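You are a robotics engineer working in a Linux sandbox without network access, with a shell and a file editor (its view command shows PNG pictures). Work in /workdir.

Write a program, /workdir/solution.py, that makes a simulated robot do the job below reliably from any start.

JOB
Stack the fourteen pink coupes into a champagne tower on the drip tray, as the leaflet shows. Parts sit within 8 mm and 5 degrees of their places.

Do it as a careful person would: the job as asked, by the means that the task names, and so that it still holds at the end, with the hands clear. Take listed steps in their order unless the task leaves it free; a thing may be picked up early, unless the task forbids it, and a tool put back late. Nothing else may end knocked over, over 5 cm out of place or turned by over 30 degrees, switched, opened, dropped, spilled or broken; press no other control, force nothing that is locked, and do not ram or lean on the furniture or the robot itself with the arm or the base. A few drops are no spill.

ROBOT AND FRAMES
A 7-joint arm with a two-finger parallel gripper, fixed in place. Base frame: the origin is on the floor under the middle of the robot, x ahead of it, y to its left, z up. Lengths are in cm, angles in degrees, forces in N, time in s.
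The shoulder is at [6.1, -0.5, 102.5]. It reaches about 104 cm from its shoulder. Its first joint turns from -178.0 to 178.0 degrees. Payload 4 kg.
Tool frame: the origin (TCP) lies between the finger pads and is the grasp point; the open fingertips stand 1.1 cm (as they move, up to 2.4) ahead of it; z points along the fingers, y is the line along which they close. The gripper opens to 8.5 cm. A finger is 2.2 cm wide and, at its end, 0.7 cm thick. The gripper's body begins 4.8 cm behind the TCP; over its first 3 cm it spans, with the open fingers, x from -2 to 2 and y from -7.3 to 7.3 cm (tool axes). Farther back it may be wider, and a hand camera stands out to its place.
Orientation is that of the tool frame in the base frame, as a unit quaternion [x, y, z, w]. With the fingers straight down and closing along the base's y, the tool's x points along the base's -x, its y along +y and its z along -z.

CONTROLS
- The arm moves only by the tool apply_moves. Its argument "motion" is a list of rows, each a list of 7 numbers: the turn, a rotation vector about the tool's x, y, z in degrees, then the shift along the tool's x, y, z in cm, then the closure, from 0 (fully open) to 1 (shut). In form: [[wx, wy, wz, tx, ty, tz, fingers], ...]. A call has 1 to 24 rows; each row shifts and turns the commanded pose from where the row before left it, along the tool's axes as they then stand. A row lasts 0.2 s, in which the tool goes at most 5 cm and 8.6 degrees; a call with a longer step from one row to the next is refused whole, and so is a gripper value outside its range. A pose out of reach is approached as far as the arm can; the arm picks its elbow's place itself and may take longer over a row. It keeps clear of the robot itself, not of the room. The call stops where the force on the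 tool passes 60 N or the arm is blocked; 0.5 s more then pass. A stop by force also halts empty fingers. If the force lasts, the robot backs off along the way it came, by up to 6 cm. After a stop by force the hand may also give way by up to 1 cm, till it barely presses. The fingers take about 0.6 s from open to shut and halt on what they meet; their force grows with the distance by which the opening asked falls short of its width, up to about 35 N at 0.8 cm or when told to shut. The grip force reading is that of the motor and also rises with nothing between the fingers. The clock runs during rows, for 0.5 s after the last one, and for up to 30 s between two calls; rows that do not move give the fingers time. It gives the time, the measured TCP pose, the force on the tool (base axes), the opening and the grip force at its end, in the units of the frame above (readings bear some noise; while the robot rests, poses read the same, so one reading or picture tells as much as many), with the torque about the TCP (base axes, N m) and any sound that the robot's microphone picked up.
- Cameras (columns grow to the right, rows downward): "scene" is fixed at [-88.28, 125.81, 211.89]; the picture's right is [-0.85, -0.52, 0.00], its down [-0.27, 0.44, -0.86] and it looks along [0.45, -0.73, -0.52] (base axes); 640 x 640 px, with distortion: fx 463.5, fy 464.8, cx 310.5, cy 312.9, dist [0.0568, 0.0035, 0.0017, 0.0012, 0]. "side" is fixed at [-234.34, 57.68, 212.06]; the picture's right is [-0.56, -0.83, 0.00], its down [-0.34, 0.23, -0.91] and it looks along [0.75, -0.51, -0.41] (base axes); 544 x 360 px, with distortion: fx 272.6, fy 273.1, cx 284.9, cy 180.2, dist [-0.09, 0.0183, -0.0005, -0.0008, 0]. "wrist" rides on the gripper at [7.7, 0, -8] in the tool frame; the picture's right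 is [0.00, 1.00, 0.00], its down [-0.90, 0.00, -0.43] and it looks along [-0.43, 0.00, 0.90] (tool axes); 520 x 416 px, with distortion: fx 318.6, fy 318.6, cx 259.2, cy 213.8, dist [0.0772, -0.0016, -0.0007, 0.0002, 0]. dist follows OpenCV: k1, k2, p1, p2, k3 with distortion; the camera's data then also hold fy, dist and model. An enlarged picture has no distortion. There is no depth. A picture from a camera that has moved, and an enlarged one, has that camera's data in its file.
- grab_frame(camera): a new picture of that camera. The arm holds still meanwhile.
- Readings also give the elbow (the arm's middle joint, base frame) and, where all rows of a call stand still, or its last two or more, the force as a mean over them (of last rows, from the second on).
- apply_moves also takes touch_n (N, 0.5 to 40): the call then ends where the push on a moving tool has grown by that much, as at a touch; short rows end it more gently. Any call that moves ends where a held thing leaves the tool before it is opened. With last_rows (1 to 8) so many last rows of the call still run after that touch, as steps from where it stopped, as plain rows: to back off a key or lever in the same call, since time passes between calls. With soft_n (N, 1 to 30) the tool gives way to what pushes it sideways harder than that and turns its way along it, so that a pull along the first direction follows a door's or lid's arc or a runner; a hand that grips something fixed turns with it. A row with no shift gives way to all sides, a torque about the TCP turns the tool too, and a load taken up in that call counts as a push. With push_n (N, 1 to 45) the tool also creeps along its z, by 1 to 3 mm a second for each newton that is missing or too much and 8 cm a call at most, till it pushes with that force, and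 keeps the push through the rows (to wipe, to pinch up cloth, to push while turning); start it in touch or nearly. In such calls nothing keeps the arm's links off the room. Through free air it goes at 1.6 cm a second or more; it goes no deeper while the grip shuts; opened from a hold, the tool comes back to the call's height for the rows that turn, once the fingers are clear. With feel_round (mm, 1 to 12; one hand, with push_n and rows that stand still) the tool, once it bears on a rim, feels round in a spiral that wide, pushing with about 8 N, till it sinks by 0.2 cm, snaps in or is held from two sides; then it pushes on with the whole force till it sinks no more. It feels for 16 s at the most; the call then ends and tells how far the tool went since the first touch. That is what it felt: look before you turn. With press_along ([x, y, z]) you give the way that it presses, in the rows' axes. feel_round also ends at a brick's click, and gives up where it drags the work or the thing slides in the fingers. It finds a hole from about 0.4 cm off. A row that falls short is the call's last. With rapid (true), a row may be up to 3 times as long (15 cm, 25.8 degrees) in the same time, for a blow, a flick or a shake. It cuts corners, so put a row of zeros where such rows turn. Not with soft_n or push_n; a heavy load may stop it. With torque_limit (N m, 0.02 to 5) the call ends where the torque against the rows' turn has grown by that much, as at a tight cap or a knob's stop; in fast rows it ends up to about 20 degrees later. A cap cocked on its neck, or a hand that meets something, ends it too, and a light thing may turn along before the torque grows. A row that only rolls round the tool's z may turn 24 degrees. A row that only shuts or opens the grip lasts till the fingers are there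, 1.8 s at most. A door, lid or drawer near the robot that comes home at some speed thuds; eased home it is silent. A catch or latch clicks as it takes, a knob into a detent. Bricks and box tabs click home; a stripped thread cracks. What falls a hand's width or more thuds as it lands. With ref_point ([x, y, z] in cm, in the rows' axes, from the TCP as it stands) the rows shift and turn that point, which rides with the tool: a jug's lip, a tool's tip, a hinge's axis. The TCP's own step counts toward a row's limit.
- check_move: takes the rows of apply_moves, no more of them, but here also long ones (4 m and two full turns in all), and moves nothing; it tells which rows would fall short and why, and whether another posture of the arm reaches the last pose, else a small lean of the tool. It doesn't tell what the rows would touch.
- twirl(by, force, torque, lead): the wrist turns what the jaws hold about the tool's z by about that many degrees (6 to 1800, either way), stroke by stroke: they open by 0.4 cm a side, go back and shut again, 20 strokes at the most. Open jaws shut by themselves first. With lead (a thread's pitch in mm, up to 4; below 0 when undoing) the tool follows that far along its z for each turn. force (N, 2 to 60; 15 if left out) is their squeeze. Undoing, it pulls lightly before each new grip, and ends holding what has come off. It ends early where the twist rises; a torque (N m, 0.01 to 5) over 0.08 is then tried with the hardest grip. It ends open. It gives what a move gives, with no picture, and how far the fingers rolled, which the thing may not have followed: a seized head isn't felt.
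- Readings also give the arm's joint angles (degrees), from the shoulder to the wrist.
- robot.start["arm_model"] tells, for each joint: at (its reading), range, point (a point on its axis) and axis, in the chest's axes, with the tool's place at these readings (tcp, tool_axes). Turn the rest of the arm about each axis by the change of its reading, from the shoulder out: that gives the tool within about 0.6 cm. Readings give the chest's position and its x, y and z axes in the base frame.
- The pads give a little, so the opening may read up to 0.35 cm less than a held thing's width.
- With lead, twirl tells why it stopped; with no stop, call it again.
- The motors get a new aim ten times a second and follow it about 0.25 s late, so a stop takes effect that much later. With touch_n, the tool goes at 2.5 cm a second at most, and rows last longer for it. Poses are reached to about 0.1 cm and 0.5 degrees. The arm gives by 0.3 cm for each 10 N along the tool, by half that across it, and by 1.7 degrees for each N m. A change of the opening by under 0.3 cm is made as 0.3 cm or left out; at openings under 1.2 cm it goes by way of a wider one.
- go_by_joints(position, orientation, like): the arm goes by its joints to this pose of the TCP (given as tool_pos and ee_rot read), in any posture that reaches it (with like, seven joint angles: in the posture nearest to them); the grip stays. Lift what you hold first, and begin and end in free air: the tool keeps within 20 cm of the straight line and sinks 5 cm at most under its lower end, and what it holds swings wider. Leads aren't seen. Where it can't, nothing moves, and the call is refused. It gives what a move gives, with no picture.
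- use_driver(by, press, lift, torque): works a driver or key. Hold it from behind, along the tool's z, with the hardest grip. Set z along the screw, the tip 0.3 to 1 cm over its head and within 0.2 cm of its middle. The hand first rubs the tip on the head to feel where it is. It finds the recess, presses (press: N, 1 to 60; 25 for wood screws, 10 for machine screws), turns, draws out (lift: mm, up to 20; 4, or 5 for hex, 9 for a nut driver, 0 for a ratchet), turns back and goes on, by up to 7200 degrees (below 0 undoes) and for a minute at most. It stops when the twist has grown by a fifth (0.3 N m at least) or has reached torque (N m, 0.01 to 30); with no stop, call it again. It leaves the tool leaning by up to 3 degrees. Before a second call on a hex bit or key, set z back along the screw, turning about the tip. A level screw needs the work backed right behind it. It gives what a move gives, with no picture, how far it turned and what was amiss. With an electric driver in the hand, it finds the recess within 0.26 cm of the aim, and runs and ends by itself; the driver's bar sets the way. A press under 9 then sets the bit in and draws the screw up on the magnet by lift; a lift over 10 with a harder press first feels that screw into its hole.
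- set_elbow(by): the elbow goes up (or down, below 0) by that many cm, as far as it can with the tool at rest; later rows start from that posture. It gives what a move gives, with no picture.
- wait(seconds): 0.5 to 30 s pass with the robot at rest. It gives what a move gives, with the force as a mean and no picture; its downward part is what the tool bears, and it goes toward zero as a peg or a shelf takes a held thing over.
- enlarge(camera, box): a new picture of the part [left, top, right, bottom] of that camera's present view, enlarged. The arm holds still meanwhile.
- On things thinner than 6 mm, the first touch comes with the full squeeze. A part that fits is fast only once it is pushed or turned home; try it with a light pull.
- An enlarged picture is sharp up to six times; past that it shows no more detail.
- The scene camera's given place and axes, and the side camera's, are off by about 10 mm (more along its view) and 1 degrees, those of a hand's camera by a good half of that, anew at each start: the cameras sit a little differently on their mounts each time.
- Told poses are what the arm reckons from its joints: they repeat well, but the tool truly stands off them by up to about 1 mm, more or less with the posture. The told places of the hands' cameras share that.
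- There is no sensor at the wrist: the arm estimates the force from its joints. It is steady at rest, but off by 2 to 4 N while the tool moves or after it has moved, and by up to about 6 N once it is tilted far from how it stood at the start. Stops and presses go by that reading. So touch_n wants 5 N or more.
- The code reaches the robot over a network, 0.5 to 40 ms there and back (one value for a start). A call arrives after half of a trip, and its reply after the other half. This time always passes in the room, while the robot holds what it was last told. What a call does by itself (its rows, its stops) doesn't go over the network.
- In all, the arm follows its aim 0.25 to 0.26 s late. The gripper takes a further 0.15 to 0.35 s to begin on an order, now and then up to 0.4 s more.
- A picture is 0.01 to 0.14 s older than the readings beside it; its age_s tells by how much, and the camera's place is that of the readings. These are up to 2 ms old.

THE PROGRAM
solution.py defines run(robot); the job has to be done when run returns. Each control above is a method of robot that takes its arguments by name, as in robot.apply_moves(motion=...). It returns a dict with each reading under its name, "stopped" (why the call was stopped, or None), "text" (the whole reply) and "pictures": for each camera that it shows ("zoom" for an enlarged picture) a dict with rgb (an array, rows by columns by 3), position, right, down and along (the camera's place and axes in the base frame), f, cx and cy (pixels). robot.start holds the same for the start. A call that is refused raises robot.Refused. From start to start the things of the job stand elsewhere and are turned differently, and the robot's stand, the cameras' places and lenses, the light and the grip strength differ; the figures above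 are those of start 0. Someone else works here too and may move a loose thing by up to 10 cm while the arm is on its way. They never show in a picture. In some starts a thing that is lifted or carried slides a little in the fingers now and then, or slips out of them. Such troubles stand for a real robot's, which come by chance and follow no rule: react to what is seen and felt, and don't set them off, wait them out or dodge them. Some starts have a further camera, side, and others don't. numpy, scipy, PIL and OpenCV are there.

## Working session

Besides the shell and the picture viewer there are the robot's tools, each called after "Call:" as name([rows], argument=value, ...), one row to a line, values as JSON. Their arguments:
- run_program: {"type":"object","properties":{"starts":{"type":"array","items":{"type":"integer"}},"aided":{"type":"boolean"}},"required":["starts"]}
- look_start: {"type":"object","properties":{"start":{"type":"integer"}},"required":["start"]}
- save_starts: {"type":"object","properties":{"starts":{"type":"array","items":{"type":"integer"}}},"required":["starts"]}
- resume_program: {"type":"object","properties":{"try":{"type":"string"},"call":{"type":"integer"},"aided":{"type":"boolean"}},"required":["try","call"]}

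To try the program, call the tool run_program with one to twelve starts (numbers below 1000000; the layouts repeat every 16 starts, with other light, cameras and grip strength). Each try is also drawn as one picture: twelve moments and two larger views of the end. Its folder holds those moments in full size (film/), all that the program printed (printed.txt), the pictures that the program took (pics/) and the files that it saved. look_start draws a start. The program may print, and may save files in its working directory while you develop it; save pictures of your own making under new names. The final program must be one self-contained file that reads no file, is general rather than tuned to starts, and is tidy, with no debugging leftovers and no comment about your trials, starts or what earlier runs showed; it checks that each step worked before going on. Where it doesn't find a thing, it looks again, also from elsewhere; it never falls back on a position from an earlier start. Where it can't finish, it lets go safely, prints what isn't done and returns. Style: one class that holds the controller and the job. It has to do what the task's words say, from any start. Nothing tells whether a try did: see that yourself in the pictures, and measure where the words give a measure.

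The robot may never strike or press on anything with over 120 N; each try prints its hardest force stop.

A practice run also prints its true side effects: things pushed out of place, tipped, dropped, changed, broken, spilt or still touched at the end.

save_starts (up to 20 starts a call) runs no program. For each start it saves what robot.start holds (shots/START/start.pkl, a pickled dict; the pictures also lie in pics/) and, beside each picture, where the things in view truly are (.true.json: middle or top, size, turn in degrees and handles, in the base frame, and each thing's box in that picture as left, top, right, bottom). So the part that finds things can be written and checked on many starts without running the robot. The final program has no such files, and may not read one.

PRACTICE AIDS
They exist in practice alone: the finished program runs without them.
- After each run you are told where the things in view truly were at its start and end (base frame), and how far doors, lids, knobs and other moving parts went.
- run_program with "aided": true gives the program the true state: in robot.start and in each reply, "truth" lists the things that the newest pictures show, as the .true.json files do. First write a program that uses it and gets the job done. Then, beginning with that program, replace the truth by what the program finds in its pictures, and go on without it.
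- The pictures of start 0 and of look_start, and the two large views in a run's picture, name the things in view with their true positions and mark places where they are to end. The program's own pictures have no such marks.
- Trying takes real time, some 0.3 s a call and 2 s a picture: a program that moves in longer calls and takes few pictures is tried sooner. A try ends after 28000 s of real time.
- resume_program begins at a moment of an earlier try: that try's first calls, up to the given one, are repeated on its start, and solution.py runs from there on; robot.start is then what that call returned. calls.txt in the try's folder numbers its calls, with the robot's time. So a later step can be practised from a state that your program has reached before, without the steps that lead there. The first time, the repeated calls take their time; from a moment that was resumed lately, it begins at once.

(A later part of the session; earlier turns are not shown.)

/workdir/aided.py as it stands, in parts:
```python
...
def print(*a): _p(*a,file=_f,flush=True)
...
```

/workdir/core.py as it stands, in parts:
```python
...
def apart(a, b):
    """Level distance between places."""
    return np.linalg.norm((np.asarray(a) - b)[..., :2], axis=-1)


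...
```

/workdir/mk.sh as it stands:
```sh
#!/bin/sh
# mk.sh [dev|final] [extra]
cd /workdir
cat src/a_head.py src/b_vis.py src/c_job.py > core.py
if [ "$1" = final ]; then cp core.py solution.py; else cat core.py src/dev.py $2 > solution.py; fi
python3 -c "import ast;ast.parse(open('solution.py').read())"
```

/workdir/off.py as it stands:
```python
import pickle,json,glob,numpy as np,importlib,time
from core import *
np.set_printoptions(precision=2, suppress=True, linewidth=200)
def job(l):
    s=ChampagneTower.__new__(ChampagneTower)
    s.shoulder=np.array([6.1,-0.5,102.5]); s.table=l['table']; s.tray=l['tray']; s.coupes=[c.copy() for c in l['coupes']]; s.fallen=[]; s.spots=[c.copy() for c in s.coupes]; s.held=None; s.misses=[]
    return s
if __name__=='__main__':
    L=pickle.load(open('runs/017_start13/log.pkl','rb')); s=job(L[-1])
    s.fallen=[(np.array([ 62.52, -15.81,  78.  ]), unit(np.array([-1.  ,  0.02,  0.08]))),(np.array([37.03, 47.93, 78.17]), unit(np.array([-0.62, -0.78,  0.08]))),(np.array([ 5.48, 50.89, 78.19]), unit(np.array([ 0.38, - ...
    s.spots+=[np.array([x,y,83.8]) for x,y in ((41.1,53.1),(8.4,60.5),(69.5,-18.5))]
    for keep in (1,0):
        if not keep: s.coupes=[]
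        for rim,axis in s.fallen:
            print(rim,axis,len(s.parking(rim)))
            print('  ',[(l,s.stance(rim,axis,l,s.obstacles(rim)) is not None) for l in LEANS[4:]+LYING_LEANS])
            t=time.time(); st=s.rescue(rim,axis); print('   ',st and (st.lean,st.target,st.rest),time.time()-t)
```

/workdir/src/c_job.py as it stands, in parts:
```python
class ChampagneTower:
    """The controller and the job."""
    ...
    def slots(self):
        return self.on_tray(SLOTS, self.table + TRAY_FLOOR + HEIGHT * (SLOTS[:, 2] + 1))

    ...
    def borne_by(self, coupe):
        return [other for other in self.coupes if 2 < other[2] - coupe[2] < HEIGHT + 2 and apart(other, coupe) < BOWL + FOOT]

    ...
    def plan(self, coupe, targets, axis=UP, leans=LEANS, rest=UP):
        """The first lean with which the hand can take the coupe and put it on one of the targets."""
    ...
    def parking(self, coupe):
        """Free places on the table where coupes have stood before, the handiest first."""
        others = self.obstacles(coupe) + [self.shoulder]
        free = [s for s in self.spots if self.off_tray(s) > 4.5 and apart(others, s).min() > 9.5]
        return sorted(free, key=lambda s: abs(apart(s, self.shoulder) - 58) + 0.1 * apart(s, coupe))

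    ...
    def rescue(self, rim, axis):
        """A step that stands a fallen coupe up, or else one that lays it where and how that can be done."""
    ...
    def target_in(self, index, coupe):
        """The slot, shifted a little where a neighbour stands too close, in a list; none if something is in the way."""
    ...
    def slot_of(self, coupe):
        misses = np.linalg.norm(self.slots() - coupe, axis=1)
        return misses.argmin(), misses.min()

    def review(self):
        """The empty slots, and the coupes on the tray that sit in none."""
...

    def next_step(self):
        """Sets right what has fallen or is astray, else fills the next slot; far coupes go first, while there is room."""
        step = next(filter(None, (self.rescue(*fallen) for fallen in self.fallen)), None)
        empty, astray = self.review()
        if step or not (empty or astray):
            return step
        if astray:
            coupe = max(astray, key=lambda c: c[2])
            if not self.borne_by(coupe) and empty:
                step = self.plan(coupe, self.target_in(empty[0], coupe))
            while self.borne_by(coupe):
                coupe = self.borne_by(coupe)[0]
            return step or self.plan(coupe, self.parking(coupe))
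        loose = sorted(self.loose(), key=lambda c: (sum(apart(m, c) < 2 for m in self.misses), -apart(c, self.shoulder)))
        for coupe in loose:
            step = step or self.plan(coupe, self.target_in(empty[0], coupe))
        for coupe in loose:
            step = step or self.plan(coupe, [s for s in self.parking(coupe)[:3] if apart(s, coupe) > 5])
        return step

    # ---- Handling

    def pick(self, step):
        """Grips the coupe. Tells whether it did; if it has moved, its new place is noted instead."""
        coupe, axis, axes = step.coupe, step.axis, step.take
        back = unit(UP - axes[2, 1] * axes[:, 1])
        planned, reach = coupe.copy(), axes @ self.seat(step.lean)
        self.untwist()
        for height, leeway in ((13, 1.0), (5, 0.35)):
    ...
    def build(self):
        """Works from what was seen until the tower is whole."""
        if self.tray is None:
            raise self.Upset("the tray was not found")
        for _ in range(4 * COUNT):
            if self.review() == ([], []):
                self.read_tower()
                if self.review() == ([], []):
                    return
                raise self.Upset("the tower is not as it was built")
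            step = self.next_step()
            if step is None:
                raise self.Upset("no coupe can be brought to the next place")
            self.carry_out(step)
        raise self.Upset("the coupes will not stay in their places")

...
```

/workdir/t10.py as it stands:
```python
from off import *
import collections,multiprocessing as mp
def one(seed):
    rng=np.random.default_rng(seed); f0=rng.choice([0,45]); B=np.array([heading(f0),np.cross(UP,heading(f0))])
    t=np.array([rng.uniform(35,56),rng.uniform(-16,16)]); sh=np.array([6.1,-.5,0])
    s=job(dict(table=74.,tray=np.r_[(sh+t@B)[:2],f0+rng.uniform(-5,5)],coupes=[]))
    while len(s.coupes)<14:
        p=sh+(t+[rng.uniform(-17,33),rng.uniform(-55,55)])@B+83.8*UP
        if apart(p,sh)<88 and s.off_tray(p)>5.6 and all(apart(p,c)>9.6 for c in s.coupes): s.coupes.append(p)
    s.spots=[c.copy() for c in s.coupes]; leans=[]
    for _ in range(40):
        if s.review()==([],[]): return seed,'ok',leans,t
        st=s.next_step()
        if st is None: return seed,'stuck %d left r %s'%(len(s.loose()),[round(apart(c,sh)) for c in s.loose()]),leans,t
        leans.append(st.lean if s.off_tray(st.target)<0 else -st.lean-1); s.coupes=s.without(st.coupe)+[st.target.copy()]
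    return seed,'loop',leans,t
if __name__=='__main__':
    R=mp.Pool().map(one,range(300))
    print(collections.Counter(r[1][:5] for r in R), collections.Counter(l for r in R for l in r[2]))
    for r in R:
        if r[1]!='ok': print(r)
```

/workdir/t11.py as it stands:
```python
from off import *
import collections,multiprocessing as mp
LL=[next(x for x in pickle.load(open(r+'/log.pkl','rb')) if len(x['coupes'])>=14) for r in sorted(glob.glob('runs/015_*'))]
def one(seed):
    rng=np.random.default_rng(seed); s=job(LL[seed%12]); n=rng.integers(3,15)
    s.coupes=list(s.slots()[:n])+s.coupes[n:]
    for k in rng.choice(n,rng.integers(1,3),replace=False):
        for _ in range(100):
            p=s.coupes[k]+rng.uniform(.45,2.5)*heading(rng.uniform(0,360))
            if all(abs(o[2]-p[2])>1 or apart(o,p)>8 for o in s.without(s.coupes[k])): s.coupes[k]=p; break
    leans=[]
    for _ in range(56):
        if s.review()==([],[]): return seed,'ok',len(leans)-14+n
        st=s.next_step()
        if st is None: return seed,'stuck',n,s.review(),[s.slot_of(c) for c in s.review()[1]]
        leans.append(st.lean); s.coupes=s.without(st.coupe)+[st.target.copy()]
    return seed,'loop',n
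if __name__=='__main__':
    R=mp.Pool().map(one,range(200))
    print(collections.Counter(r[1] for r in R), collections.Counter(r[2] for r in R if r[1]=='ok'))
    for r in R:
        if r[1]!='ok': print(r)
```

```bash
cd /workdir && python3 - <<'E'
import t11
from off import *
orig=ChampagneTower.next_step
def ns(s):
    st=orig(s); n[0]+=1
    if st and n[0]<7: print(s.review()[0],[(int(a),round(b,2)) for a,b in map(s.slot_of,s.review()[1])],s.slot_of(st.coupe),'->',s.slot_of(st.target))
    return st
ChampagneTower.next_step=ns
for seed in (5,7,29,67):
    n=[0]; print(t11.one(seed))
E
```

```text
[0, 8, 11, 12, 13] [(0, np.float64(2.23)), (8, np.float64(2.5))] (np.int64(0), np.float64(2.2336814297713827)) -> (np.int64(2), np.float64(19.887305516386025))
[0, 8, 11, 12, 13] [(8, np.float64(2.5))] (np.int64(8), np.float64(2.4983110358833964)) -> (np.int64(2), np.float64(38.93787805279526))
[0, 8, 11, 12, 13] [] (np.int64(2), np.float64(19.887305516386025)) -> (np.int64(3), np.float64(16.943552943894648))
[0, 8, 11, 12, 13] [] (np.int64(2), np.float64(38.93787805279526)) -> (np.int64(2), np.float64(19.887305516386025))
[0, 8, 11, 12, 13] [] (np.int64(2), np.float64(19.887305516386025)) -> (np.int64(2), np.float64(38.93787805279526))
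[0, 8, 11, 12, 13] [] (np.int64(2), np.float64(38.93787805279526)) -> (np.int64(2), np.float64(19.887305516386025))
(5, 'loop', np.int64(11))
[8, 12] [(8, np.float64(2.13)), (12, np.float64(2.07))] (np.int64(12), np.float64(2.074956934388196)) -> (np.int64(5), np.float64(12.89908970838717))
[8, 12] [(8, np.float64(2.13))] (np.int64(8), np.float64(2.1335182576846696)) -> (np.int64(8), np.float64(0.0))
[12] [] (np.int64(5), np.float64(12.89908970838717)) -> (np.int64(8), np.float64(24.940042127275248))
[12] [] (np.int64(8), np.float64(24.940042127275248)) -> (np.int64(5), np.float64(12.89908970838717))
[12] [] (np.int64(5), np.float64(12.89908970838717)) -> (np.int64(8), np.float64(24.940042127275248))
[12] [] (np.int64(8), np.float64(24.940042127275248)) -> (np.int64(5), np.float64(12.89908970838717))
(7, 'loop', np.int64(14))
[8] [(8, np.float64(2.07))] (np.int64(8), np.float64(2.0656181072868836)) -> (np.int64(6), np.float64(26.82397272519314))
[8] [] (np.int64(6), np.float64(26.82397272519314)) -> (np.int64(3), np.float64(16.943552943894648))
[8] [] (np.int64(3), np.float64(16.943552943894648)) -> (np.int64(6), np.float64(26.82397272519314))
[8] [] (np.int64(6), np.float64(26.82397272519314)) -> (np.int64(3), np.float64(16.943552943894648))
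[8] [] (np.int64(3), np.float64(16.943552943894648)) -> (np.int64(6), np.float64(26.82397272519314))
[8] [] (np.int64(6), np.float64(26.82397272519314)) -> (np.int64(3), np.float64(16.943552943894648))
(29, 'loop', np.int64(14))
[6, 12, 13] [(6, np.float64(1.68))] (np.int64(6), np.float64(1.6759757516427345)) -> (np.int64(6), np.float64(47.5863857504924))
[6, 12, 13] [] (np.int64(6), np.float64(47.5863857504924)) -> (np.int64(3), np.float64(32.926913568734484))
[6, 12, 13] [] (np.int64(3), np.float64(32.926913568734484)) -> (np.int64(6), np.float64(47.5863857504924))
[6, 12, 13] [] (np.int64(6), np.float64(47.5863857504924)) -> (np.int64(3), np.float64(32.926913568734484))
[6, 12, 13] [] (np.int64(3), np.float64(32.926913568734484)) -> (np.int64(6), np.float64(47.5863857504924))
[6, 12, 13] [] (np.int64(6), np.float64(47.5863857504924)) -> (np.int64(3), np.float64(32.926913568734484))
(67, 'loop', np.int64(12))
```

```bash
cd /workdir && python3 - <<'E'
p='src/c_job.py'; s=open(p).read()
a=s.index('    def next_step'); b=s.index('    # ---- Handling')
s=s[:a]+'''    def choices(self):
        """Steps that would bring the tower on, the best first; None for each that can't be done."""
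        for rim, axis in self.fallen:
            yield self.rescue(rim, axis)
        empty, astray = self.review()
        if astray:
            sore = max(astray, key=lambda c: c[2])
            if not self.borne_by(sore):
                yield self.plan(sore, self.target_in(empty[0], sore) if empty else [])
                yield self.plan(sore, self.parking(sore))
        else:
            sore = self.slots()[empty[0]]
            # Far coupes need a leaning hand, so they go first, while the tray has room for it.
            loose = sorted(self.loose(), key=lambda c: (sum(apart(m, c) < 2 for m in self.misses), -apart(c, self.shoulder)))
            targets = self.target_in(empty[0], None)
            for coupe in loose:
                yield self.plan(coupe, targets)
            for coupe in loose:
                yield self.plan(coupe, [spot for spot in self.parking(coupe)[:4] if self.plan(spot, targets)])
        # What stands higher up and in the way is taken down.
        for coupe in sorted(self.coupes, key=lambda c: apart(c, sore)):
            if coupe[2] > sore[2] + 2 and not self.borne_by(coupe):
                yield self.plan(coupe, self.parking(coupe))

'''+s[b:]
s=s.replace("step = self.next_step()\n","step = next(filter(None, self.choices()), None)\n")
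open(p,'w').write(s)
E
sed -i 's/st=s.next_step()/st=next(filter(None,s.choices()),None)/' t10.py t11.py; ./mk.sh dev; export OMP_NUM_THREADS=1 OPENBLAS_NUM_THREADS=1; timeout 280 python3 t11.py; timeout 280 python3 t10.py
```

```text
Counter({'ok': 200}) Counter({np.int64(2): 70, np.int64(1): 65, np.int64(3): 22, np.int64(5): 13, np.int64(6): 8, np.int64(4): 6, np.int64(0): 5, np.int64(7): 4, np.int64(8): 4, np.int64(9): 3})
Counter({'ok': 300}) Counter({0: 1989, 10: 632, 26: 564, 18: 435, 34: 396, 42: 182, -27: 2, -35: 1, 50: 1, 58: 1, -19: 1})
```

Call:
run_program(starts=[32,33,34,35,36,37,38,39,40,41,42,43])

```text
start 32: the program ran to its end; ended at 545 s after 316 calls; force stops 0; side effects: none; picture: runs/021_start32/film.png
truly, at the start (base frame, cm): drip tray middle [45.6, 24.4, 74.8], turned -45.0 degrees; champagne coupe middle [21.7, 30.8, 78.9], turned 143.0 degrees; champagne coupe middle [28.2, 42.2, 78.9], turned 129.0 degrees; champagne coupe middle [40.0, 47.7, 78.9], turned 143.0 degrees; champagne coupe middle [12.3, 43.7, 78.9], turned 100.0 degrees; champagne coupe middle [0.0, 56.8, 78.9], turned -8.0 degrees; champagne coupe middle [42.2, 62.9, 78.9], turned 106.0 degrees; champagne coupe middle [28.7, 58.5, 78.9], turned 21.0 degrees; champagne coupe middle [80.3, -5.9, 78.9], turned -116.0 degrees; champagne coupe middle [63.2, 10.2, 78.9], turned 134.0 degrees; champagne coupe middle [70.0, 33.7, 78.9], turned -61.0 degrees; champagne coupe middle [52.3, 0.1, 78.9], turned -27.0 degrees; champagne coupe middle [68.4, 1.1, 78.9], turned 48.0 degrees; champagne coupe middle [75.9, 19.4, 78.9], turned 130.0 degrees; champagne coupe middle [70.6, -14.9, 78.9], turned -163.0 degrees
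truly, at the end (base frame, cm): drip tray middle [45.6, 24.4, 74.8], turned -45.0 degrees; champagne coupe middle [45.7, 24.4, 99.0], turned 112.0 degrees; champagne coupe middle [51.7, 24.3, 89.2], turned 51.0 degrees; champagne coupe middle [39.7, 18.4, 79.4], turned 87.0 degrees; champagne coupe middle [45.6, 18.5, 89.2], turned 18.0 degrees; champagne coupe middle [45.7, 30.4, 89.2], turned -68.0 degrees; champagne coupe middle [57.5, 24.3, 79.4], turned 21.0 degrees; champagne coupe middle [51.7, 18.4, 79.4], turned -45.0 degrees; champagne coupe middle [45.6, 36.1, 79.4], turned -69.0 degrees; champagne coupe middle [45.7, 12.5, 79.4], turned 126.0 degrees; champagne coupe middle [39.7, 30.3, 79.4], turned -47.0 degrees; champagne coupe middle [39.9, 24.3, 89.2], turned 9.0 degrees; champagne coupe middle [33.8, 24.3, 79.4], turned 98.0 degrees; champagne coupe middle [51.7, 30.3, 79.4], turned 87.0 degrees; champagne coupe middle [45.7, 24.4, 79.4], turned -149.0 degrees
The tower of fourteen coupes stands.

start 33: the program ran to its end; ended at 619 s after 350 calls; force stops 0; side effects: none; picture: runs/021_start33/film.png
truly, at the start (base frame, cm): drip tray middle [38.5, 38.5, 74.8], turned -45.0 degrees; champagne coupe middle [11.6, 48.2, 78.9], turned -22.0 degrees; champagne coupe middle [25.7, 55.2, 78.9], turned 141.0 degrees; champagne coupe middle [49.9, 62.5, 78.9], turned 136.0 degrees; champagne coupe middle [10.3, 62.9, 78.9], turned -40.0 degrees; champagne coupe middle [14.4, 78.4, 78.9], turned -101.0 degrees; champagne coupe middle [33.1, 63.0, 78.9], turned 130.0 degrees; champagne coupe middle [-1.4, 67.6, 78.9], turned -83.0 degrees; champagne coupe middle [54.0, 22.8, 78.9], turned -175.0 degrees; champagne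 coupe middle [55.3, 51.5, 78.9], turned 56.0 degrees; champagne coupe middle [70.8, 31.0, 78.9], turned 90.0 degrees; champagne coupe middle [70.9, 2.8, 78.9], turned -83.0 degrees; champagne coupe middle [66.8, 15.9, 78.9], turned 147.0 degrees; champagne coupe middle [44.8, 14.0, 78.9], turned -42.0 degrees; champagne coupe middle [54.3, 6.2, 78.9], turned -35.0 degrees
truly, at the end (base frame, cm): drip tray middle [38.5, 38.5, 74.8], turned -45.0 degrees; champagne coupe middle [38.5, 32.7, 89.2], turned -15.0 degrees; champagne coupe middle [38.5, 44.5, 89.2], turned 125.0 degrees; champagne coupe middle [50.4, 38.6, 79.4], turned 52.0 degrees; champagne coupe middle [32.6, 32.7, 79.4], turned -35.0 degrees; champagne coupe middle [38.6, 50.4, 79.4], turned -128.0 degrees; champagne coupe middle [44.5, 32.5, 79.4], turned 154.0 degrees; champagne coupe middle [44.5, 44.5, 79.4], turned -82.0 degrees; champagne coupe middle [44.6, 38.6, 89.2], turned 140.0 degrees; champagne coupe middle [38.5, 38.6, 79.4], turned 100.0 degrees; champagne coupe middle [32.6, 44.6, 79.4], turned 124.0 degrees; champagne coupe middle [26.7, 38.6, 79.4], turned -23.0 degrees; champagne coupe middle [38.6, 26.7, 79.4], turned 132.0 degrees; champagne coupe middle [38.6, 38.6, 99.0], turned -12.0 degrees; champagne coupe middle [32.6, 38.6, 89.2], turned 13.0 degrees
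The tower of fourteen coupes stands.

start 34: the program ran to its end; ended at 553 s after 321 calls; force stops 0; side effects: none; picture: runs/021_start34/film.png
truly, at the start (base frame, cm): drip tray middle [43.6, -15.4, 74.8], turned -90.0 degrees; champagne coupe middle [33.6, 4.9, 78.9], turned 94.0 degrees; champagne coupe middle [44.7, 7.5, 78.9], turned 87.0 degrees; champagne coupe middle [66.5, -0.2, 78.9], turned 92.0 degrees; champagne coupe middle [32.7, 16.8, 78.9], turned 58.0 degrees; champagne coupe middle [46.2, 18.5, 78.9], turned -109.0 degrees; champagne coupe middle [61.8, 26.7, 78.9], turned -65.0 degrees; champagne coupe middle [41.2, 33.4, 78.9], turned -9.0 degrees; champagne coupe middle [31.2, -36.7, 78.9], turned 89.0 degrees; champagne coupe middle [46.2, -37.2, 78.9], turned 97.0 degrees; champagne coupe middle [27.0, -47.6, 78.9], turned 175.0 degrees; champagne coupe middle [37.7, -47.9, 78.9], turned 171.0 degrees; champagne coupe middle [37.5, -59.3, 78.9], turned -6.0 degrees
truly, at the end (base frame, cm): drip tray middle [43.6, -15.4, 74.8], turned -90.0 degrees; champagne coupe middle [43.9, -15.6, 99.0], turned 37.0 degrees; champagne coupe middle [39.6, -11.3, 89.2], turned 56.0 degrees; champagne coupe middle [43.7, -15.4, 79.4], turned 45.0 degrees; champagne coupe middle [39.6, -19.7, 89.2], turned -20.0 degrees; champagne coupe middle [47.9, -19.8, 89.2], turned 156.0 degrees; champagne coupe middle [43.7, -7.0, 79.4], turned -102.0 degrees; champagne coupe middle [35.4, -23.9, 79.4], turned -97.0 degrees; champagne coupe middle [47.9, -11.3, 89.2], turned 129.0 degrees; champagne coupe middle [35.4, -7.1, 79.4], turned 126.0 degrees; champagne coupe middle [52.1, -23.8, 79.4], turned 84.0 degrees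; champagne coupe middle [35.5, -15.5, 79.4], turned -161.0 degrees; champagne coupe middle [43.9, -23.9, 79.4], turned 180.0 degrees; champagne coupe middle [52.1, -7.0, 79.4], turned -165.0 degrees; champagne coupe middle [52.2, -15.4, 79.4], turned -8.0 degrees
The tower of fourteen coupes stands.

start 35: the program ran to its end; ended at 420 s after 313 calls; force stops 0; side effects: none; picture: runs/021_start35/film.png
truly, at the start (base frame, cm): drip tray middle [44.4, 20.9, 74.8], turned -45.0 degrees; champagne coupe middle [23.4, 28.8, 78.9], turned -131.0 degrees; champagne coupe middle [30.6, 40.3, 78.9], turned 125.0 degrees; champagne coupe middle [52.4, 50.7, 78.9], turned 96.0 degrees; champagne coupe middle [14.7, 59.6, 78.9], turned -85.0 degrees; champagne coupe middle [21.0, 47.5, 78.9], turned 129.0 degrees; champagne coupe middle [43.2, 67.8, 78.9], turned 56.0 degrees; champagne coupe middle [7.5, 44.3, 78.9], turned 145.0 degrees; champagne coupe middle [54.0, 0.8, 78.9], turned 135.0 degrees; champagne coupe middle [62.7, 10.4, 78.9], turned 132.0 degrees; champagne coupe middle [68.6, 26.9, 78.9], turned 125.0 degrees; champagne coupe middle [60.4, -10.5, 78.9], turned -7.0 degrees; champagne coupe middle [72.2, 3.0, 78.9], turned 117.0 degrees; champagne coupe middle [81.5, 12.7, 78.9], turned -32.0 degrees; champagne coupe middle [84.4, -9.3, 78.9], turned 8.0 degrees
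truly, at the end (base frame, cm): drip tray middle [44.4, 20.9, 74.8], turned -45.0 degrees; champagne coupe middle [23.4, 28.8, 78.9], turned -131.0 degrees; champagne coupe middle [30.6, 40.3, 78.9], turned 125.0 degrees; champagne coupe middle [52.4, 50.7, 78.9], turned 96.0 degrees; champagne coupe middle [14.7, 59.6, 78.9], turned -85.0 degrees; champagne coupe middle [21.0, 47.5, 78.9], turned 129.0 degrees; champagne coupe middle [43.2, 67.8, 78.9], turned 56.0 degrees; champagne coupe middle [7.5, 44.3, 78.9], turned 145.0 degrees; champagne coupe middle [54.0, 0.8, 78.9], turned 135.0 degrees; champagne coupe middle [62.7, 10.4, 78.9], turned 132.0 degrees; champagne coupe middle [68.6, 26.9, 78.9], turned 125.0 degrees; champagne coupe middle [60.4, -10.5, 78.9], turned -7.0 degrees; champagne coupe middle [72.2, 3.0, 78.9], turned 117.0 degrees; champagne coupe middle [81.5, 12.7, 78.9], turned -32.0 degrees; champagne coupe middle [82.2, -9.6, 77.6], turned 56.0 degrees
Setback: a coupe would not stand in its place.
Setback: a coupe would not stand in its place.
Setback: a coupe would not stand in its place.
Setback: a coupe would not stand in its place.
Setback: a coupe would not stand in its place.
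Setback: a coupe would not stand in its place.
Setback: a coupe would not stand in its place.
Setback: a coupe would not stand in its place.
Not done: 14 of the tower's places are not seen to be filled; 0 coupes lie fallen.

start 36: the program ran to its end; ended at 630 s after 363 calls; force stops 0; side effects: none; picture: runs/021_start36/film.png
truly, at the start (base frame, cm): drip tray middle [38.5, 31.5, 74.8], turned -45.0 degrees; champagne coupe middle [14.9, 40.7, 78.9], turned -40.0 degrees; champagne coupe middle [23.8, 45.8, 78.9], turned 138.0 degrees; champagne coupe middle [31.8, 54.8, 78.9], turned 142.0 degrees; champagne coupe middle [-3.7, 54.8, 78.9], turned 42.0 degrees; champagne coupe middle [16.2, 54.2, 78.9], turned 54.0 degrees; champagne coupe middle [28.6, 70.7, 78.9], turned 69.0 degrees; champagne coupe middle [4.4, 67.1, 78.9], turned -88.0 degrees; champagne coupe middle [46.3, 7.1, 78.9], turned -26.0 degrees; champagne coupe middle [55.7, 16.3, 78.9], turned 151.0 degrees; champagne coupe middle [68.9, 26.3, 78.9], turned -122.0 degrees; champagne coupe middle [54.6, -1.3, 78.9], turned 137.0 degrees; champagne coupe middle [62.0, 5.2, 78.9], turned 135.0 degrees; champagne coupe middle [77.3, 9.9, 78.9], turned -41.0 degrees; champagne coupe middle [64.5, -11.0, 78.9], turned -122.0 degrees; leaflet middle [84.7, 37.4, 87.3], turned -52.0 degrees
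truly, at the end (base frame, cm): drip tray middle [38.5, 31.5, 74.8], turned -45.0 degrees; champagne coupe middle [38.6, 25.5, 89.2], turned -120.0 degrees; champagne coupe middle [44.6, 31.5, 89.2], turned 43.0 degrees; champagne coupe middle [38.7, 31.3, 79.4], turned 74.0 degrees; champagne coupe middle [32.6, 25.6, 79.4], turned -59.0 degrees; champagne coupe middle [38.5, 19.6, 79.4], turned -19.0 degrees; champagne coupe middle [38.5, 43.3, 79.4], turned 50.0 degrees; champagne coupe middle [32.7, 37.5, 79.4], turned -125.0 degrees; champagne coupe middle [38.7, 31.6, 99.0], turned 8.0 degrees; champagne coupe middle [38.6, 37.4, 89.2], turned -179.0 degrees; champagne coupe middle [50.4, 31.6, 79.4], turned -169.0 degrees; champagne coupe middle [32.7, 31.5, 89.2], turned -172.0 degrees; champagne coupe middle [26.7, 31.6, 79.4], turned -171.0 degrees; champagne coupe middle [44.5, 37.4, 79.4], turned 57.0 degrees; champagne coupe middle [44.5, 25.6, 79.4], turned -113.0 degrees
Setback: a coupe slipped out of the fingers.
The tower of fourteen coupes stands.

start 37: the program ran to its end; ended at 557 s after 316 calls; force stops 0; side effects: none; picture: runs/021_start37/film.png
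truly, at the start (base frame, cm): drip tray middle [45.6, 31.5, 74.8], turned -45.0 degrees; champagne coupe middle [21.0, 40.1, 78.9], turned 135.0 degrees; champagne coupe middle [18.1, 67.5, 78.9], turned -140.0 degrees; champagne coupe middle [34.9, 51.5, 78.9], turned 17.0 degrees; champagne coupe middle [14.4, 48.5, 78.9], turned 132.0 degrees; champagne coupe middle [28.2, 61.5, 78.9], turned 134.0 degrees; champagne coupe middle [36.4, 69.8, 78.9], turned -54.0 degrees; champagne coupe middle [6.9, 60.0, 78.9], turned -65.0 degrees; champagne coupe middle [52.9, 8.0, 78.9], turned -53.0 degrees; champagne coupe middle [63.8, 19.8, 78.9], turned 150.0 degrees; champagne coupe middle [77.4, 26.3, 78.9], turned 135.0 degrees; champagne coupe middle [60.7, 0.7, 78.9], turned 133.0 degrees; champagne coupe middle [71.2, 8.5, 78.9], turned 143.0 degrees; champagne coupe middle [83.2, 13.4, 78.9], turned 61.0 degrees; champagne coupe middle [72.5, -11.1, 78.9], turned -75.0 degrees
truly, at the end (base frame, cm): drip tray middle [45.6, 31.5, 74.8], turned -45.0 degrees; champagne coupe middle [45.7, 31.6, 99.0], turned 104.0 degrees; champagne coupe middle [39.7, 37.6, 79.4], turned 173.0 degrees; champagne coupe middle [45.7, 37.6, 89.2], turned -2.0 degrees; champagne coupe middle [39.8, 31.7, 89.2], turned 94.0 degrees; champagne coupe middle [33.8, 31.6, 79.4], turned 113.0 degrees; champagne coupe middle [51.6, 37.5, 79.4], turned -147.0 degrees; champagne coupe middle [45.7, 19.7, 79.4], turned -158.0 degrees; champagne coupe middle [45.7, 25.6, 89.2], turned -65.0 degrees; champagne coupe middle [39.9, 25.6, 79.4], turned 128.0 degrees; champagne coupe middle [57.5, 31.7, 79.4], turned 90.0 degrees; champagne coupe middle [51.6, 31.4, 89.2], turned 112.0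 degrees; champagne coupe middle [51.7, 25.7, 79.4], turned 135.0 degrees; champagne coupe middle [45.6, 43.4, 79.4], turned 98.0 degrees; champagne coupe middle [45.6, 31.6, 79.4], turned 23.0 degrees
The tower of fourteen coupes stands.

start 38: the program ran to its end; ended at 562 s after 325 calls; force stops 0; side effects: none; picture: runs/021_start38/film.png
truly, at the start (base frame, cm): drip tray middle [36.9, 35.8, 74.8], turned -48.0 degrees; champagne coupe middle [13.6, 42.0, 78.9], turned -48.0 degrees; champagne coupe middle [19.4, 50.6, 78.9], turned 135.0 degrees; champagne coupe middle [29.6, 62.9, 78.9], turned -79.0 degrees; champagne coupe middle [2.8, 51.8, 78.9], turned 135.0 degrees; champagne coupe middle [11.3, 57.0, 78.9], turned 135.0 degrees; champagne coupe middle [29.2, 82.0, 78.9], turned 14.0 degrees; champagne coupe middle [3.2, 67.4, 78.9], turned 128.0 degrees; champagne coupe middle [42.9, 11.0, 78.9], turned 137.0 degrees; champagne coupe middle [52.2, 17.5, 78.9], turned 135.0 degrees; champagne coupe middle [62.2, 28.8, 78.9], turned 129.0 degrees; champagne coupe middle [57.8, 4.4, 78.9], turned 142.0 degrees; champagne coupe middle [67.7, 11.8, 78.9], turned -169.0 degrees; champagne coupe middle [77.2, 21.1, 78.9], turned 55.0 degrees; champagne coupe middle [61.8, -10.0, 78.9], turned -147.0 degrees
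truly, at the end (base frame, cm): drip tray middle [36.9, 35.8, 74.8], turned -48.0 degrees; champagne coupe middle [36.6, 30.0, 89.2], turned -43.0 degrees; champagne coupe middle [36.5, 23.9, 79.4], turned 58.0 degrees; champagne coupe middle [31.4, 42.1, 79.4], turned -89.0 degrees; champagne coupe middle [42.9, 35.7, 89.2], turned 146.0 degrees; champagne coupe middle [25.0, 36.4, 79.4], turned -177.0 degrees; champagne coupe middle [37.6, 47.6, 79.4], turned -10.0 degrees; champagne coupe middle [48.8, 35.1, 79.4], turned 135.0 degrees; champagne coupe middle [37.0, 36.0, 99.0], turned 169.0 degrees; champagne coupe middle [30.9, 36.2, 89.2], turned 169.0 degrees; champagne coupe middle [42.6, 29.7, 79.4], turned 112.0 degrees; champagne coupe middle [37.2, 41.8, 89.2], turned -169.0 degrees; champagne coupe middle [36.9, 35.8, 79.4], turned -65.0 degrees; champagne coupe middle [43.2, 41.4, 79.4], turned 142.0 degrees; champagne coupe middle [30.6, 30.3, 79.4], turned -50.0 degrees
The tower of fourteen coupes stands.

start 39: the program ran to its end; ended at 580 s after 342 calls; force stops 0; side effects: none; picture: runs/021_start39/film.png
truly, at the start (base frame, cm): drip tray middle [47.2, -10.4, 74.8], turned -86.0 degrees; champagne coupe middle [31.0, 11.3, 78.9], turned 87.0 degrees; champagne coupe middle [47.5, 12.1, 78.9], turned -99.0 degrees; champagne coupe middle [64.8, 13.7, 78.9], turned 79.0 degrees; champagne coupe middle [33.9, 27.4, 78.9], turned 71.0 degrees; champagne coupe middle [45.5, 23.5, 78.9], turned 93.0 degrees; champagne coupe middle [63.3, 27.8, 78.9], turned -128.0 degrees; champagne coupe middle [49.2, 36.3, 78.9], turned 170.0 degrees; champagne coupe middle [33.0, -31.7, 78.9], turned 89.0 degrees; champagne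 coupe middle [44.7, -33.4, 78.9], turned 96.0 degrees; champagne coupe middle [57.6, -33.3, 78.9], turned 51.0 degrees; champagne coupe middle [33.1, -46.7, 78.9], turned 98.0 degrees; champagne coupe middle [45.6, -48.8, 78.9], turned -89.0 degrees; champagne coupe middle [60.3, -48.8, 78.9], turned -81.0 degrees; champagne coupe middle [43.0, -64.0, 78.9], turned 3.0 degrees
truly, at the end (base frame, cm): drip tray middle [47.2, -10.4, 74.8], turned -86.0 degrees; champagne coupe middle [47.2, -10.5, 99.0], turned 48.0 degrees; champagne coupe middle [51.6, -14.4, 89.2], turned -173.0 degrees; champagne coupe middle [47.9, -18.9, 79.4], turned 25.0 degrees; champagne coupe middle [43.3, -14.9, 89.2], turned -16.0 degrees; champagne coupe middle [51.1, -5.9, 89.2], turned 44.0 degrees; champagne coupe middle [56.3, -18.4, 79.4], turned 145.0 degrees; champagne coupe middle [38.2, -2.5, 79.4], turned 126.0 degrees; champagne coupe middle [42.8, -6.5, 89.2], turned 128.0 degrees; champagne coupe middle [39.4, -19.5, 79.4], turned 96.0 degrees; champagne coupe middle [47.3, -10.4, 79.4], turned 44.0 degrees; champagne coupe middle [38.8, -11.0, 79.4], turned 120.0 degrees; champagne coupe middle [46.6, -1.9, 79.4], turned -42.0 degrees; champagne coupe middle [55.5, -9.6, 79.4], turned -107.0 degrees; champagne coupe middle [54.9, -1.4, 79.4], turned 62.0 degrees
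The tower of fourteen coupes stands.

start 40: the program ran to its end; ended at 561 s after 330 calls; force stops 0; side effects: none; picture: runs/021_start40/film.png
truly, at the start (base frame, cm): drip tray middle [44.9, 11.2, 74.8], turned -92.0 degrees; champagne coupe middle [33.0, 32.7, 78.9], turned 92.0 degrees; champagne coupe middle [44.7, 36.5, 78.9], turned -169.0 degrees; champagne coupe middle [78.4, 24.0, 78.9], turned -7.0 degrees; champagne coupe middle [33.6, 46.5, 78.9], turned 92.0 degrees; champagne coupe middle [44.3, 58.4, 78.9], turned -93.0 degrees; champagne coupe middle [58.1, 43.3, 78.9], turned 116.0 degrees; champagne coupe middle [30.9, 61.9, 78.9], turned 24.0 degrees; champagne coupe middle [33.0, -12.7, 78.9], turned 77.0 degrees; champagne coupe middle [50.4, -11.7, 78.9], turned 7.0 degrees; champagne coupe middle [64.7, -13.6, 78.9], turned -36.0 degrees; champagne coupe middle [32.9, -23.5, 78.9], turned 91.0 degrees; champagne coupe middle [44.5, -25.8, 78.9], turned 10.0 degrees; champagne coupe middle [52.1, -36.4, 78.9], turned 2.0 degrees; champagne coupe middle [34.3, -39.5, 78.9], turned -159.0 degrees
truly, at the end (base frame, cm): drip tray middle [44.9, 11.2, 74.8], turned -92.0 degrees; champagne coupe middle [41.1, 15.5, 89.2], turned 56.0 degrees; champagne coupe middle [36.7, 11.4, 79.4], turned -172.0 degrees; champagne coupe middle [53.7, 19.4, 79.4], turned -3.0 degrees; champagne coupe middle [36.8, 19.8, 79.4], turned 51.0 degrees; champagne coupe middle [53.2, 11.0, 79.4], turned -97.0 degrees; champagne coupe middle [53.1, 2.6, 79.4], turned 134.0 degrees; champagne coupe middle [45.2, 19.6, 79.4], turned -28.0 degrees; champagne coupe middle [45.0, 11.3, 99.0], turned 119.0 degrees; champagne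 coupe middle [49.0, 7.0, 89.2], turned 80.0 degrees; champagne coupe middle [44.9, 11.2, 79.4], turned 18.0 degrees; champagne coupe middle [40.8, 7.1, 89.2], turned 175.0 degrees; champagne coupe middle [49.3, 15.3, 89.2], turned 64.0 degrees; champagne coupe middle [44.7, 2.9, 79.4], turned 85.0 degrees; champagne coupe middle [36.4, 3.1, 79.4], turned -64.0 degrees
The tower of fourteen coupes stands.

start 41: the program ran to its end; ended at 374 s after 291 calls; force stops 0; side effects: none; picture: runs/021_start41/film.png
truly, at the start (base frame, cm): drip tray middle [39.8, 31.4, 74.8], turned -48.0 degrees; champagne coupe middle [15.0, 40.7, 78.9], turned 129.0 degrees; champagne coupe middle [24.3, 48.1, 78.9], turned 102.0 degrees; champagne coupe middle [33.4, 59.3, 78.9], turned -25.0 degrees; champagne coupe middle [6.0, 46.1, 78.9], turned 132.0 degrees; champagne coupe middle [14.9, 56.2, 78.9], turned 139.0 degrees; champagne coupe middle [20.6, 66.9, 78.9], turned 76.0 degrees; champagne coupe middle [-2.2, 60.7, 78.9], turned -58.0 degrees; champagne coupe middle [49.1, 9.2, 78.9], turned 137.0 degrees; champagne coupe middle [81.2, 21.4, 78.9], turned 129.0 degrees; champagne coupe middle [79.4, 7.5, 78.9], turned -45.0 degrees; champagne coupe middle [53.8, 0.1, 78.9], turned 136.0 degrees; champagne coupe middle [65.3, 6.3, 78.9], turned 123.0 degrees; champagne coupe middle [67.0, 24.5, 78.9], turned 166.0 degrees; champagne coupe middle [60.4, -8.7, 78.9], turned 137.0 degrees
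truly, at the end (base frame, cm): drip tray middle [39.8, 31.4, 74.8], turned -48.0 degrees; champagne coupe middle [15.0, 40.7, 78.9], turned 129.0 degrees; champagne coupe middle [24.3, 48.1, 78.9], turned 102.0 degrees; champagne coupe middle [33.4, 59.3, 78.9], turned -25.0 degrees; champagne coupe middle [6.0, 46.1, 78.9], turned 132.0 degrees; champagne coupe middle [14.9, 56.2, 78.9], turned 139.0 degrees; champagne coupe middle [20.6, 66.9, 78.9], turned 76.0 degrees; champagne coupe middle [-2.2, 60.7, 78.9], turned -58.0 degrees; champagne coupe middle [49.1, 9.2, 78.9], turned 137.0 degrees; champagne coupe middle [40.3, 43.2, 79.4], turned 164.0 degrees; champagne coupe middle [77.5, 7.0, 77.6], turned -78.0 degrees; champagne coupe middle [53.8, 0.1, 78.9], turned 136.0 degrees; champagne coupe middle [63.4, 6.1, 78.9], turned 123.0 degrees; champagne coupe middle [67.0, 24.5, 78.9], turned 166.0 degrees; champagne coupe middle [60.4, -8.7, 78.9], turned 137.0 degrees
Setback: a coupe would not stand in its place.
Setback: a coupe would not stand in its place.
Setback: a coupe would not stand in its place.
Setback: a coupe would not stand in its place.
Setback: a coupe would not stand in its place.
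Setback: a coupe would not stand in its place.
Setback: a coupe would not stand in its place.
Setback: a coupe would not stand in its place.
Not done: 13 of the tower's places are not seen to be filled; 0 coupes lie fallen.

start 42: the program ran to its end; ended at 635 s after 366 calls; force stops 0; side effects: none; picture: runs/021_start42/film.png
truly, at the start (base frame, cm): drip tray middle [44.3, 24.1, 74.8], turned -46.0 degrees; champagne coupe middle [26.7, 52.6, 78.9], turned 158.0 degrees; champagne coupe middle [29.9, 39.7, 78.9], turned 127.0 degrees; champagne coupe middle [48.9, 49.5, 78.9], turned 154.0 degrees; champagne coupe middle [12.9, 42.0, 78.9], turned 121.0 degrees; champagne coupe middle [21.9, 67.9, 78.9], turned -19.0 degrees; champagne coupe middle [48.0, 66.5, 78.9], turned -86.0 degrees; champagne coupe middle [7.2, 55.2, 78.9], turned -137.0 degrees; champagne coupe middle [51.9, -0.9, 78.9], turned 137.0 degrees; champagne coupe middle [68.7, 13.1, 78.9], turned 45.0 degrees; champagne coupe middle [72.4, 25.5, 78.9], turned 123.0 degrees; champagne coupe middle [64.6, -11.7, 78.9], turned -53.0 degrees; champagne coupe middle [74.8, -4.3, 78.9], turned -123.0 degrees; champagne coupe middle [83.1, 10.7, 78.9], turned -119.0 degrees; champagne coupe middle [79.9, -17.4, 78.9], turned -42.0 degrees
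truly, at the end (base frame, cm): drip tray middle [44.3, 24.1, 74.8], turned -46.0 degrees; champagne coupe middle [44.4, 30.1, 89.2], turned 128.0 degrees; champagne coupe middle [38.4, 24.2, 89.2], turned 112.0 degrees; champagne coupe middle [50.2, 18.1, 79.4], turned 102.0 degrees; champagne coupe middle [44.3, 24.1, 99.0], turned 76.0 degrees; champagne coupe middle [38.4, 30.1, 79.4], turned -53.0 degrees; champagne coupe middle [44.2, 36.0, 79.4], turned -100.0 degrees; champagne coupe middle [50.4, 24.0, 89.2], turned 114.0 degrees; champagne coupe middle [44.3, 18.1, 89.2], turned 138.0 degrees; champagne coupe middle [38.3, 18.3, 79.4], turned 32.0 degrees; champagne coupe middle [56.2, 24.0, 79.4], turned 78.0 degrees; champagne coupe middle [44.3, 12.3, 79.4], turned -44.0 degrees; champagne coupe middle [32.4, 24.2, 79.4], turned -76.0 degrees; champagne coupe middle [50.2, 30.1, 79.4], turned -153.0 degrees; champagne coupe middle [44.3, 24.1, 79.4], turned 67.0 degrees
Setback: a coupe slipped out of the fingers.
The tower of fourteen coupes stands.

start 43: the program ran to its end; ended at 538 s after 317 calls; force stops 0; side effects: none; picture: runs/021_start43/film.png
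truly, at the start (base frame, cm): drip tray middle [45.7, 22.7, 74.8], turned -43.0 degrees; champagne coupe middle [22.0, 31.2, 78.9], turned 153.0 degrees; champagne coupe middle [30.8, 39.7, 78.9], turned 120.0 degrees; champagne coupe middle [53.3, 44.8, 78.9], turned 44.0 degrees; champagne coupe middle [13.3, 48.3, 78.9], turned -49.0 degrees; champagne coupe middle [42.1, 54.3, 78.9], turned 47.0 degrees; champagne coupe middle [0.7, 56.6, 78.9], turned -74.0 degrees; champagne coupe middle [27.1, 60.3, 78.9], turned -54.0 degrees; champagne coupe middle [52.5, -0.7, 78.9], turned 32.0 degrees; champagne coupe middle [60.8, 7.7, 78.9], turned 130.0 degrees; champagne coupe middle [72.9, 14.1, 78.9], turned 145.0 degrees; champagne coupe middle [62.1, -8.2, 78.9], turned 134.0 degrees; champagne coupe middle [71.2, -1.3, 78.9], turned 123.0 degrees; champagne coupe middle [85.8, 11.1, 78.9], turned 42.0 degrees; champagne coupe middle [85.7, -5.7, 78.9], turned 58.0 degrees
truly, at the end (base frame, cm): drip tray middle [45.7, 22.7, 74.8], turned -43.0 degrees; champagne coupe middle [45.7, 22.9, 99.0], turned 120.0 degrees; champagne coupe middle [39.9, 22.7, 89.2], turned 96.0 degrees; champagne coupe middle [45.8, 22.7, 79.4], turned 4.0 degrees; champagne coupe middle [51.8, 23.0, 89.2], turned -148.0 degrees; champagne coupe middle [39.7, 28.5, 79.4], turned 31.0 degrees; champagne coupe middle [40.1, 16.6, 79.4], turned -168.0 degrees; champagne coupe middle [33.8, 22.6, 79.4], turned -89.0 degrees; champagne coupe middle [45.9, 16.9, 89.2], turned 36.0 degrees; champagne coupe middle [45.5, 28.7, 89.2], turned 158.0 degrees; champagne coupe middle [57.4, 23.1, 79.4], turned 113.0 degrees; champagne coupe middle [46.1, 10.9, 79.4], turned 142.0 degrees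; champagne coupe middle [51.9, 17.0, 79.4], turned 124.0 degrees; champagne coupe middle [45.4, 34.7, 79.4], turned 76.0 degrees; champagne coupe middle [51.4, 28.9, 79.4], turned 44.0 degrees
The tower of fourteen coupes stands.
```

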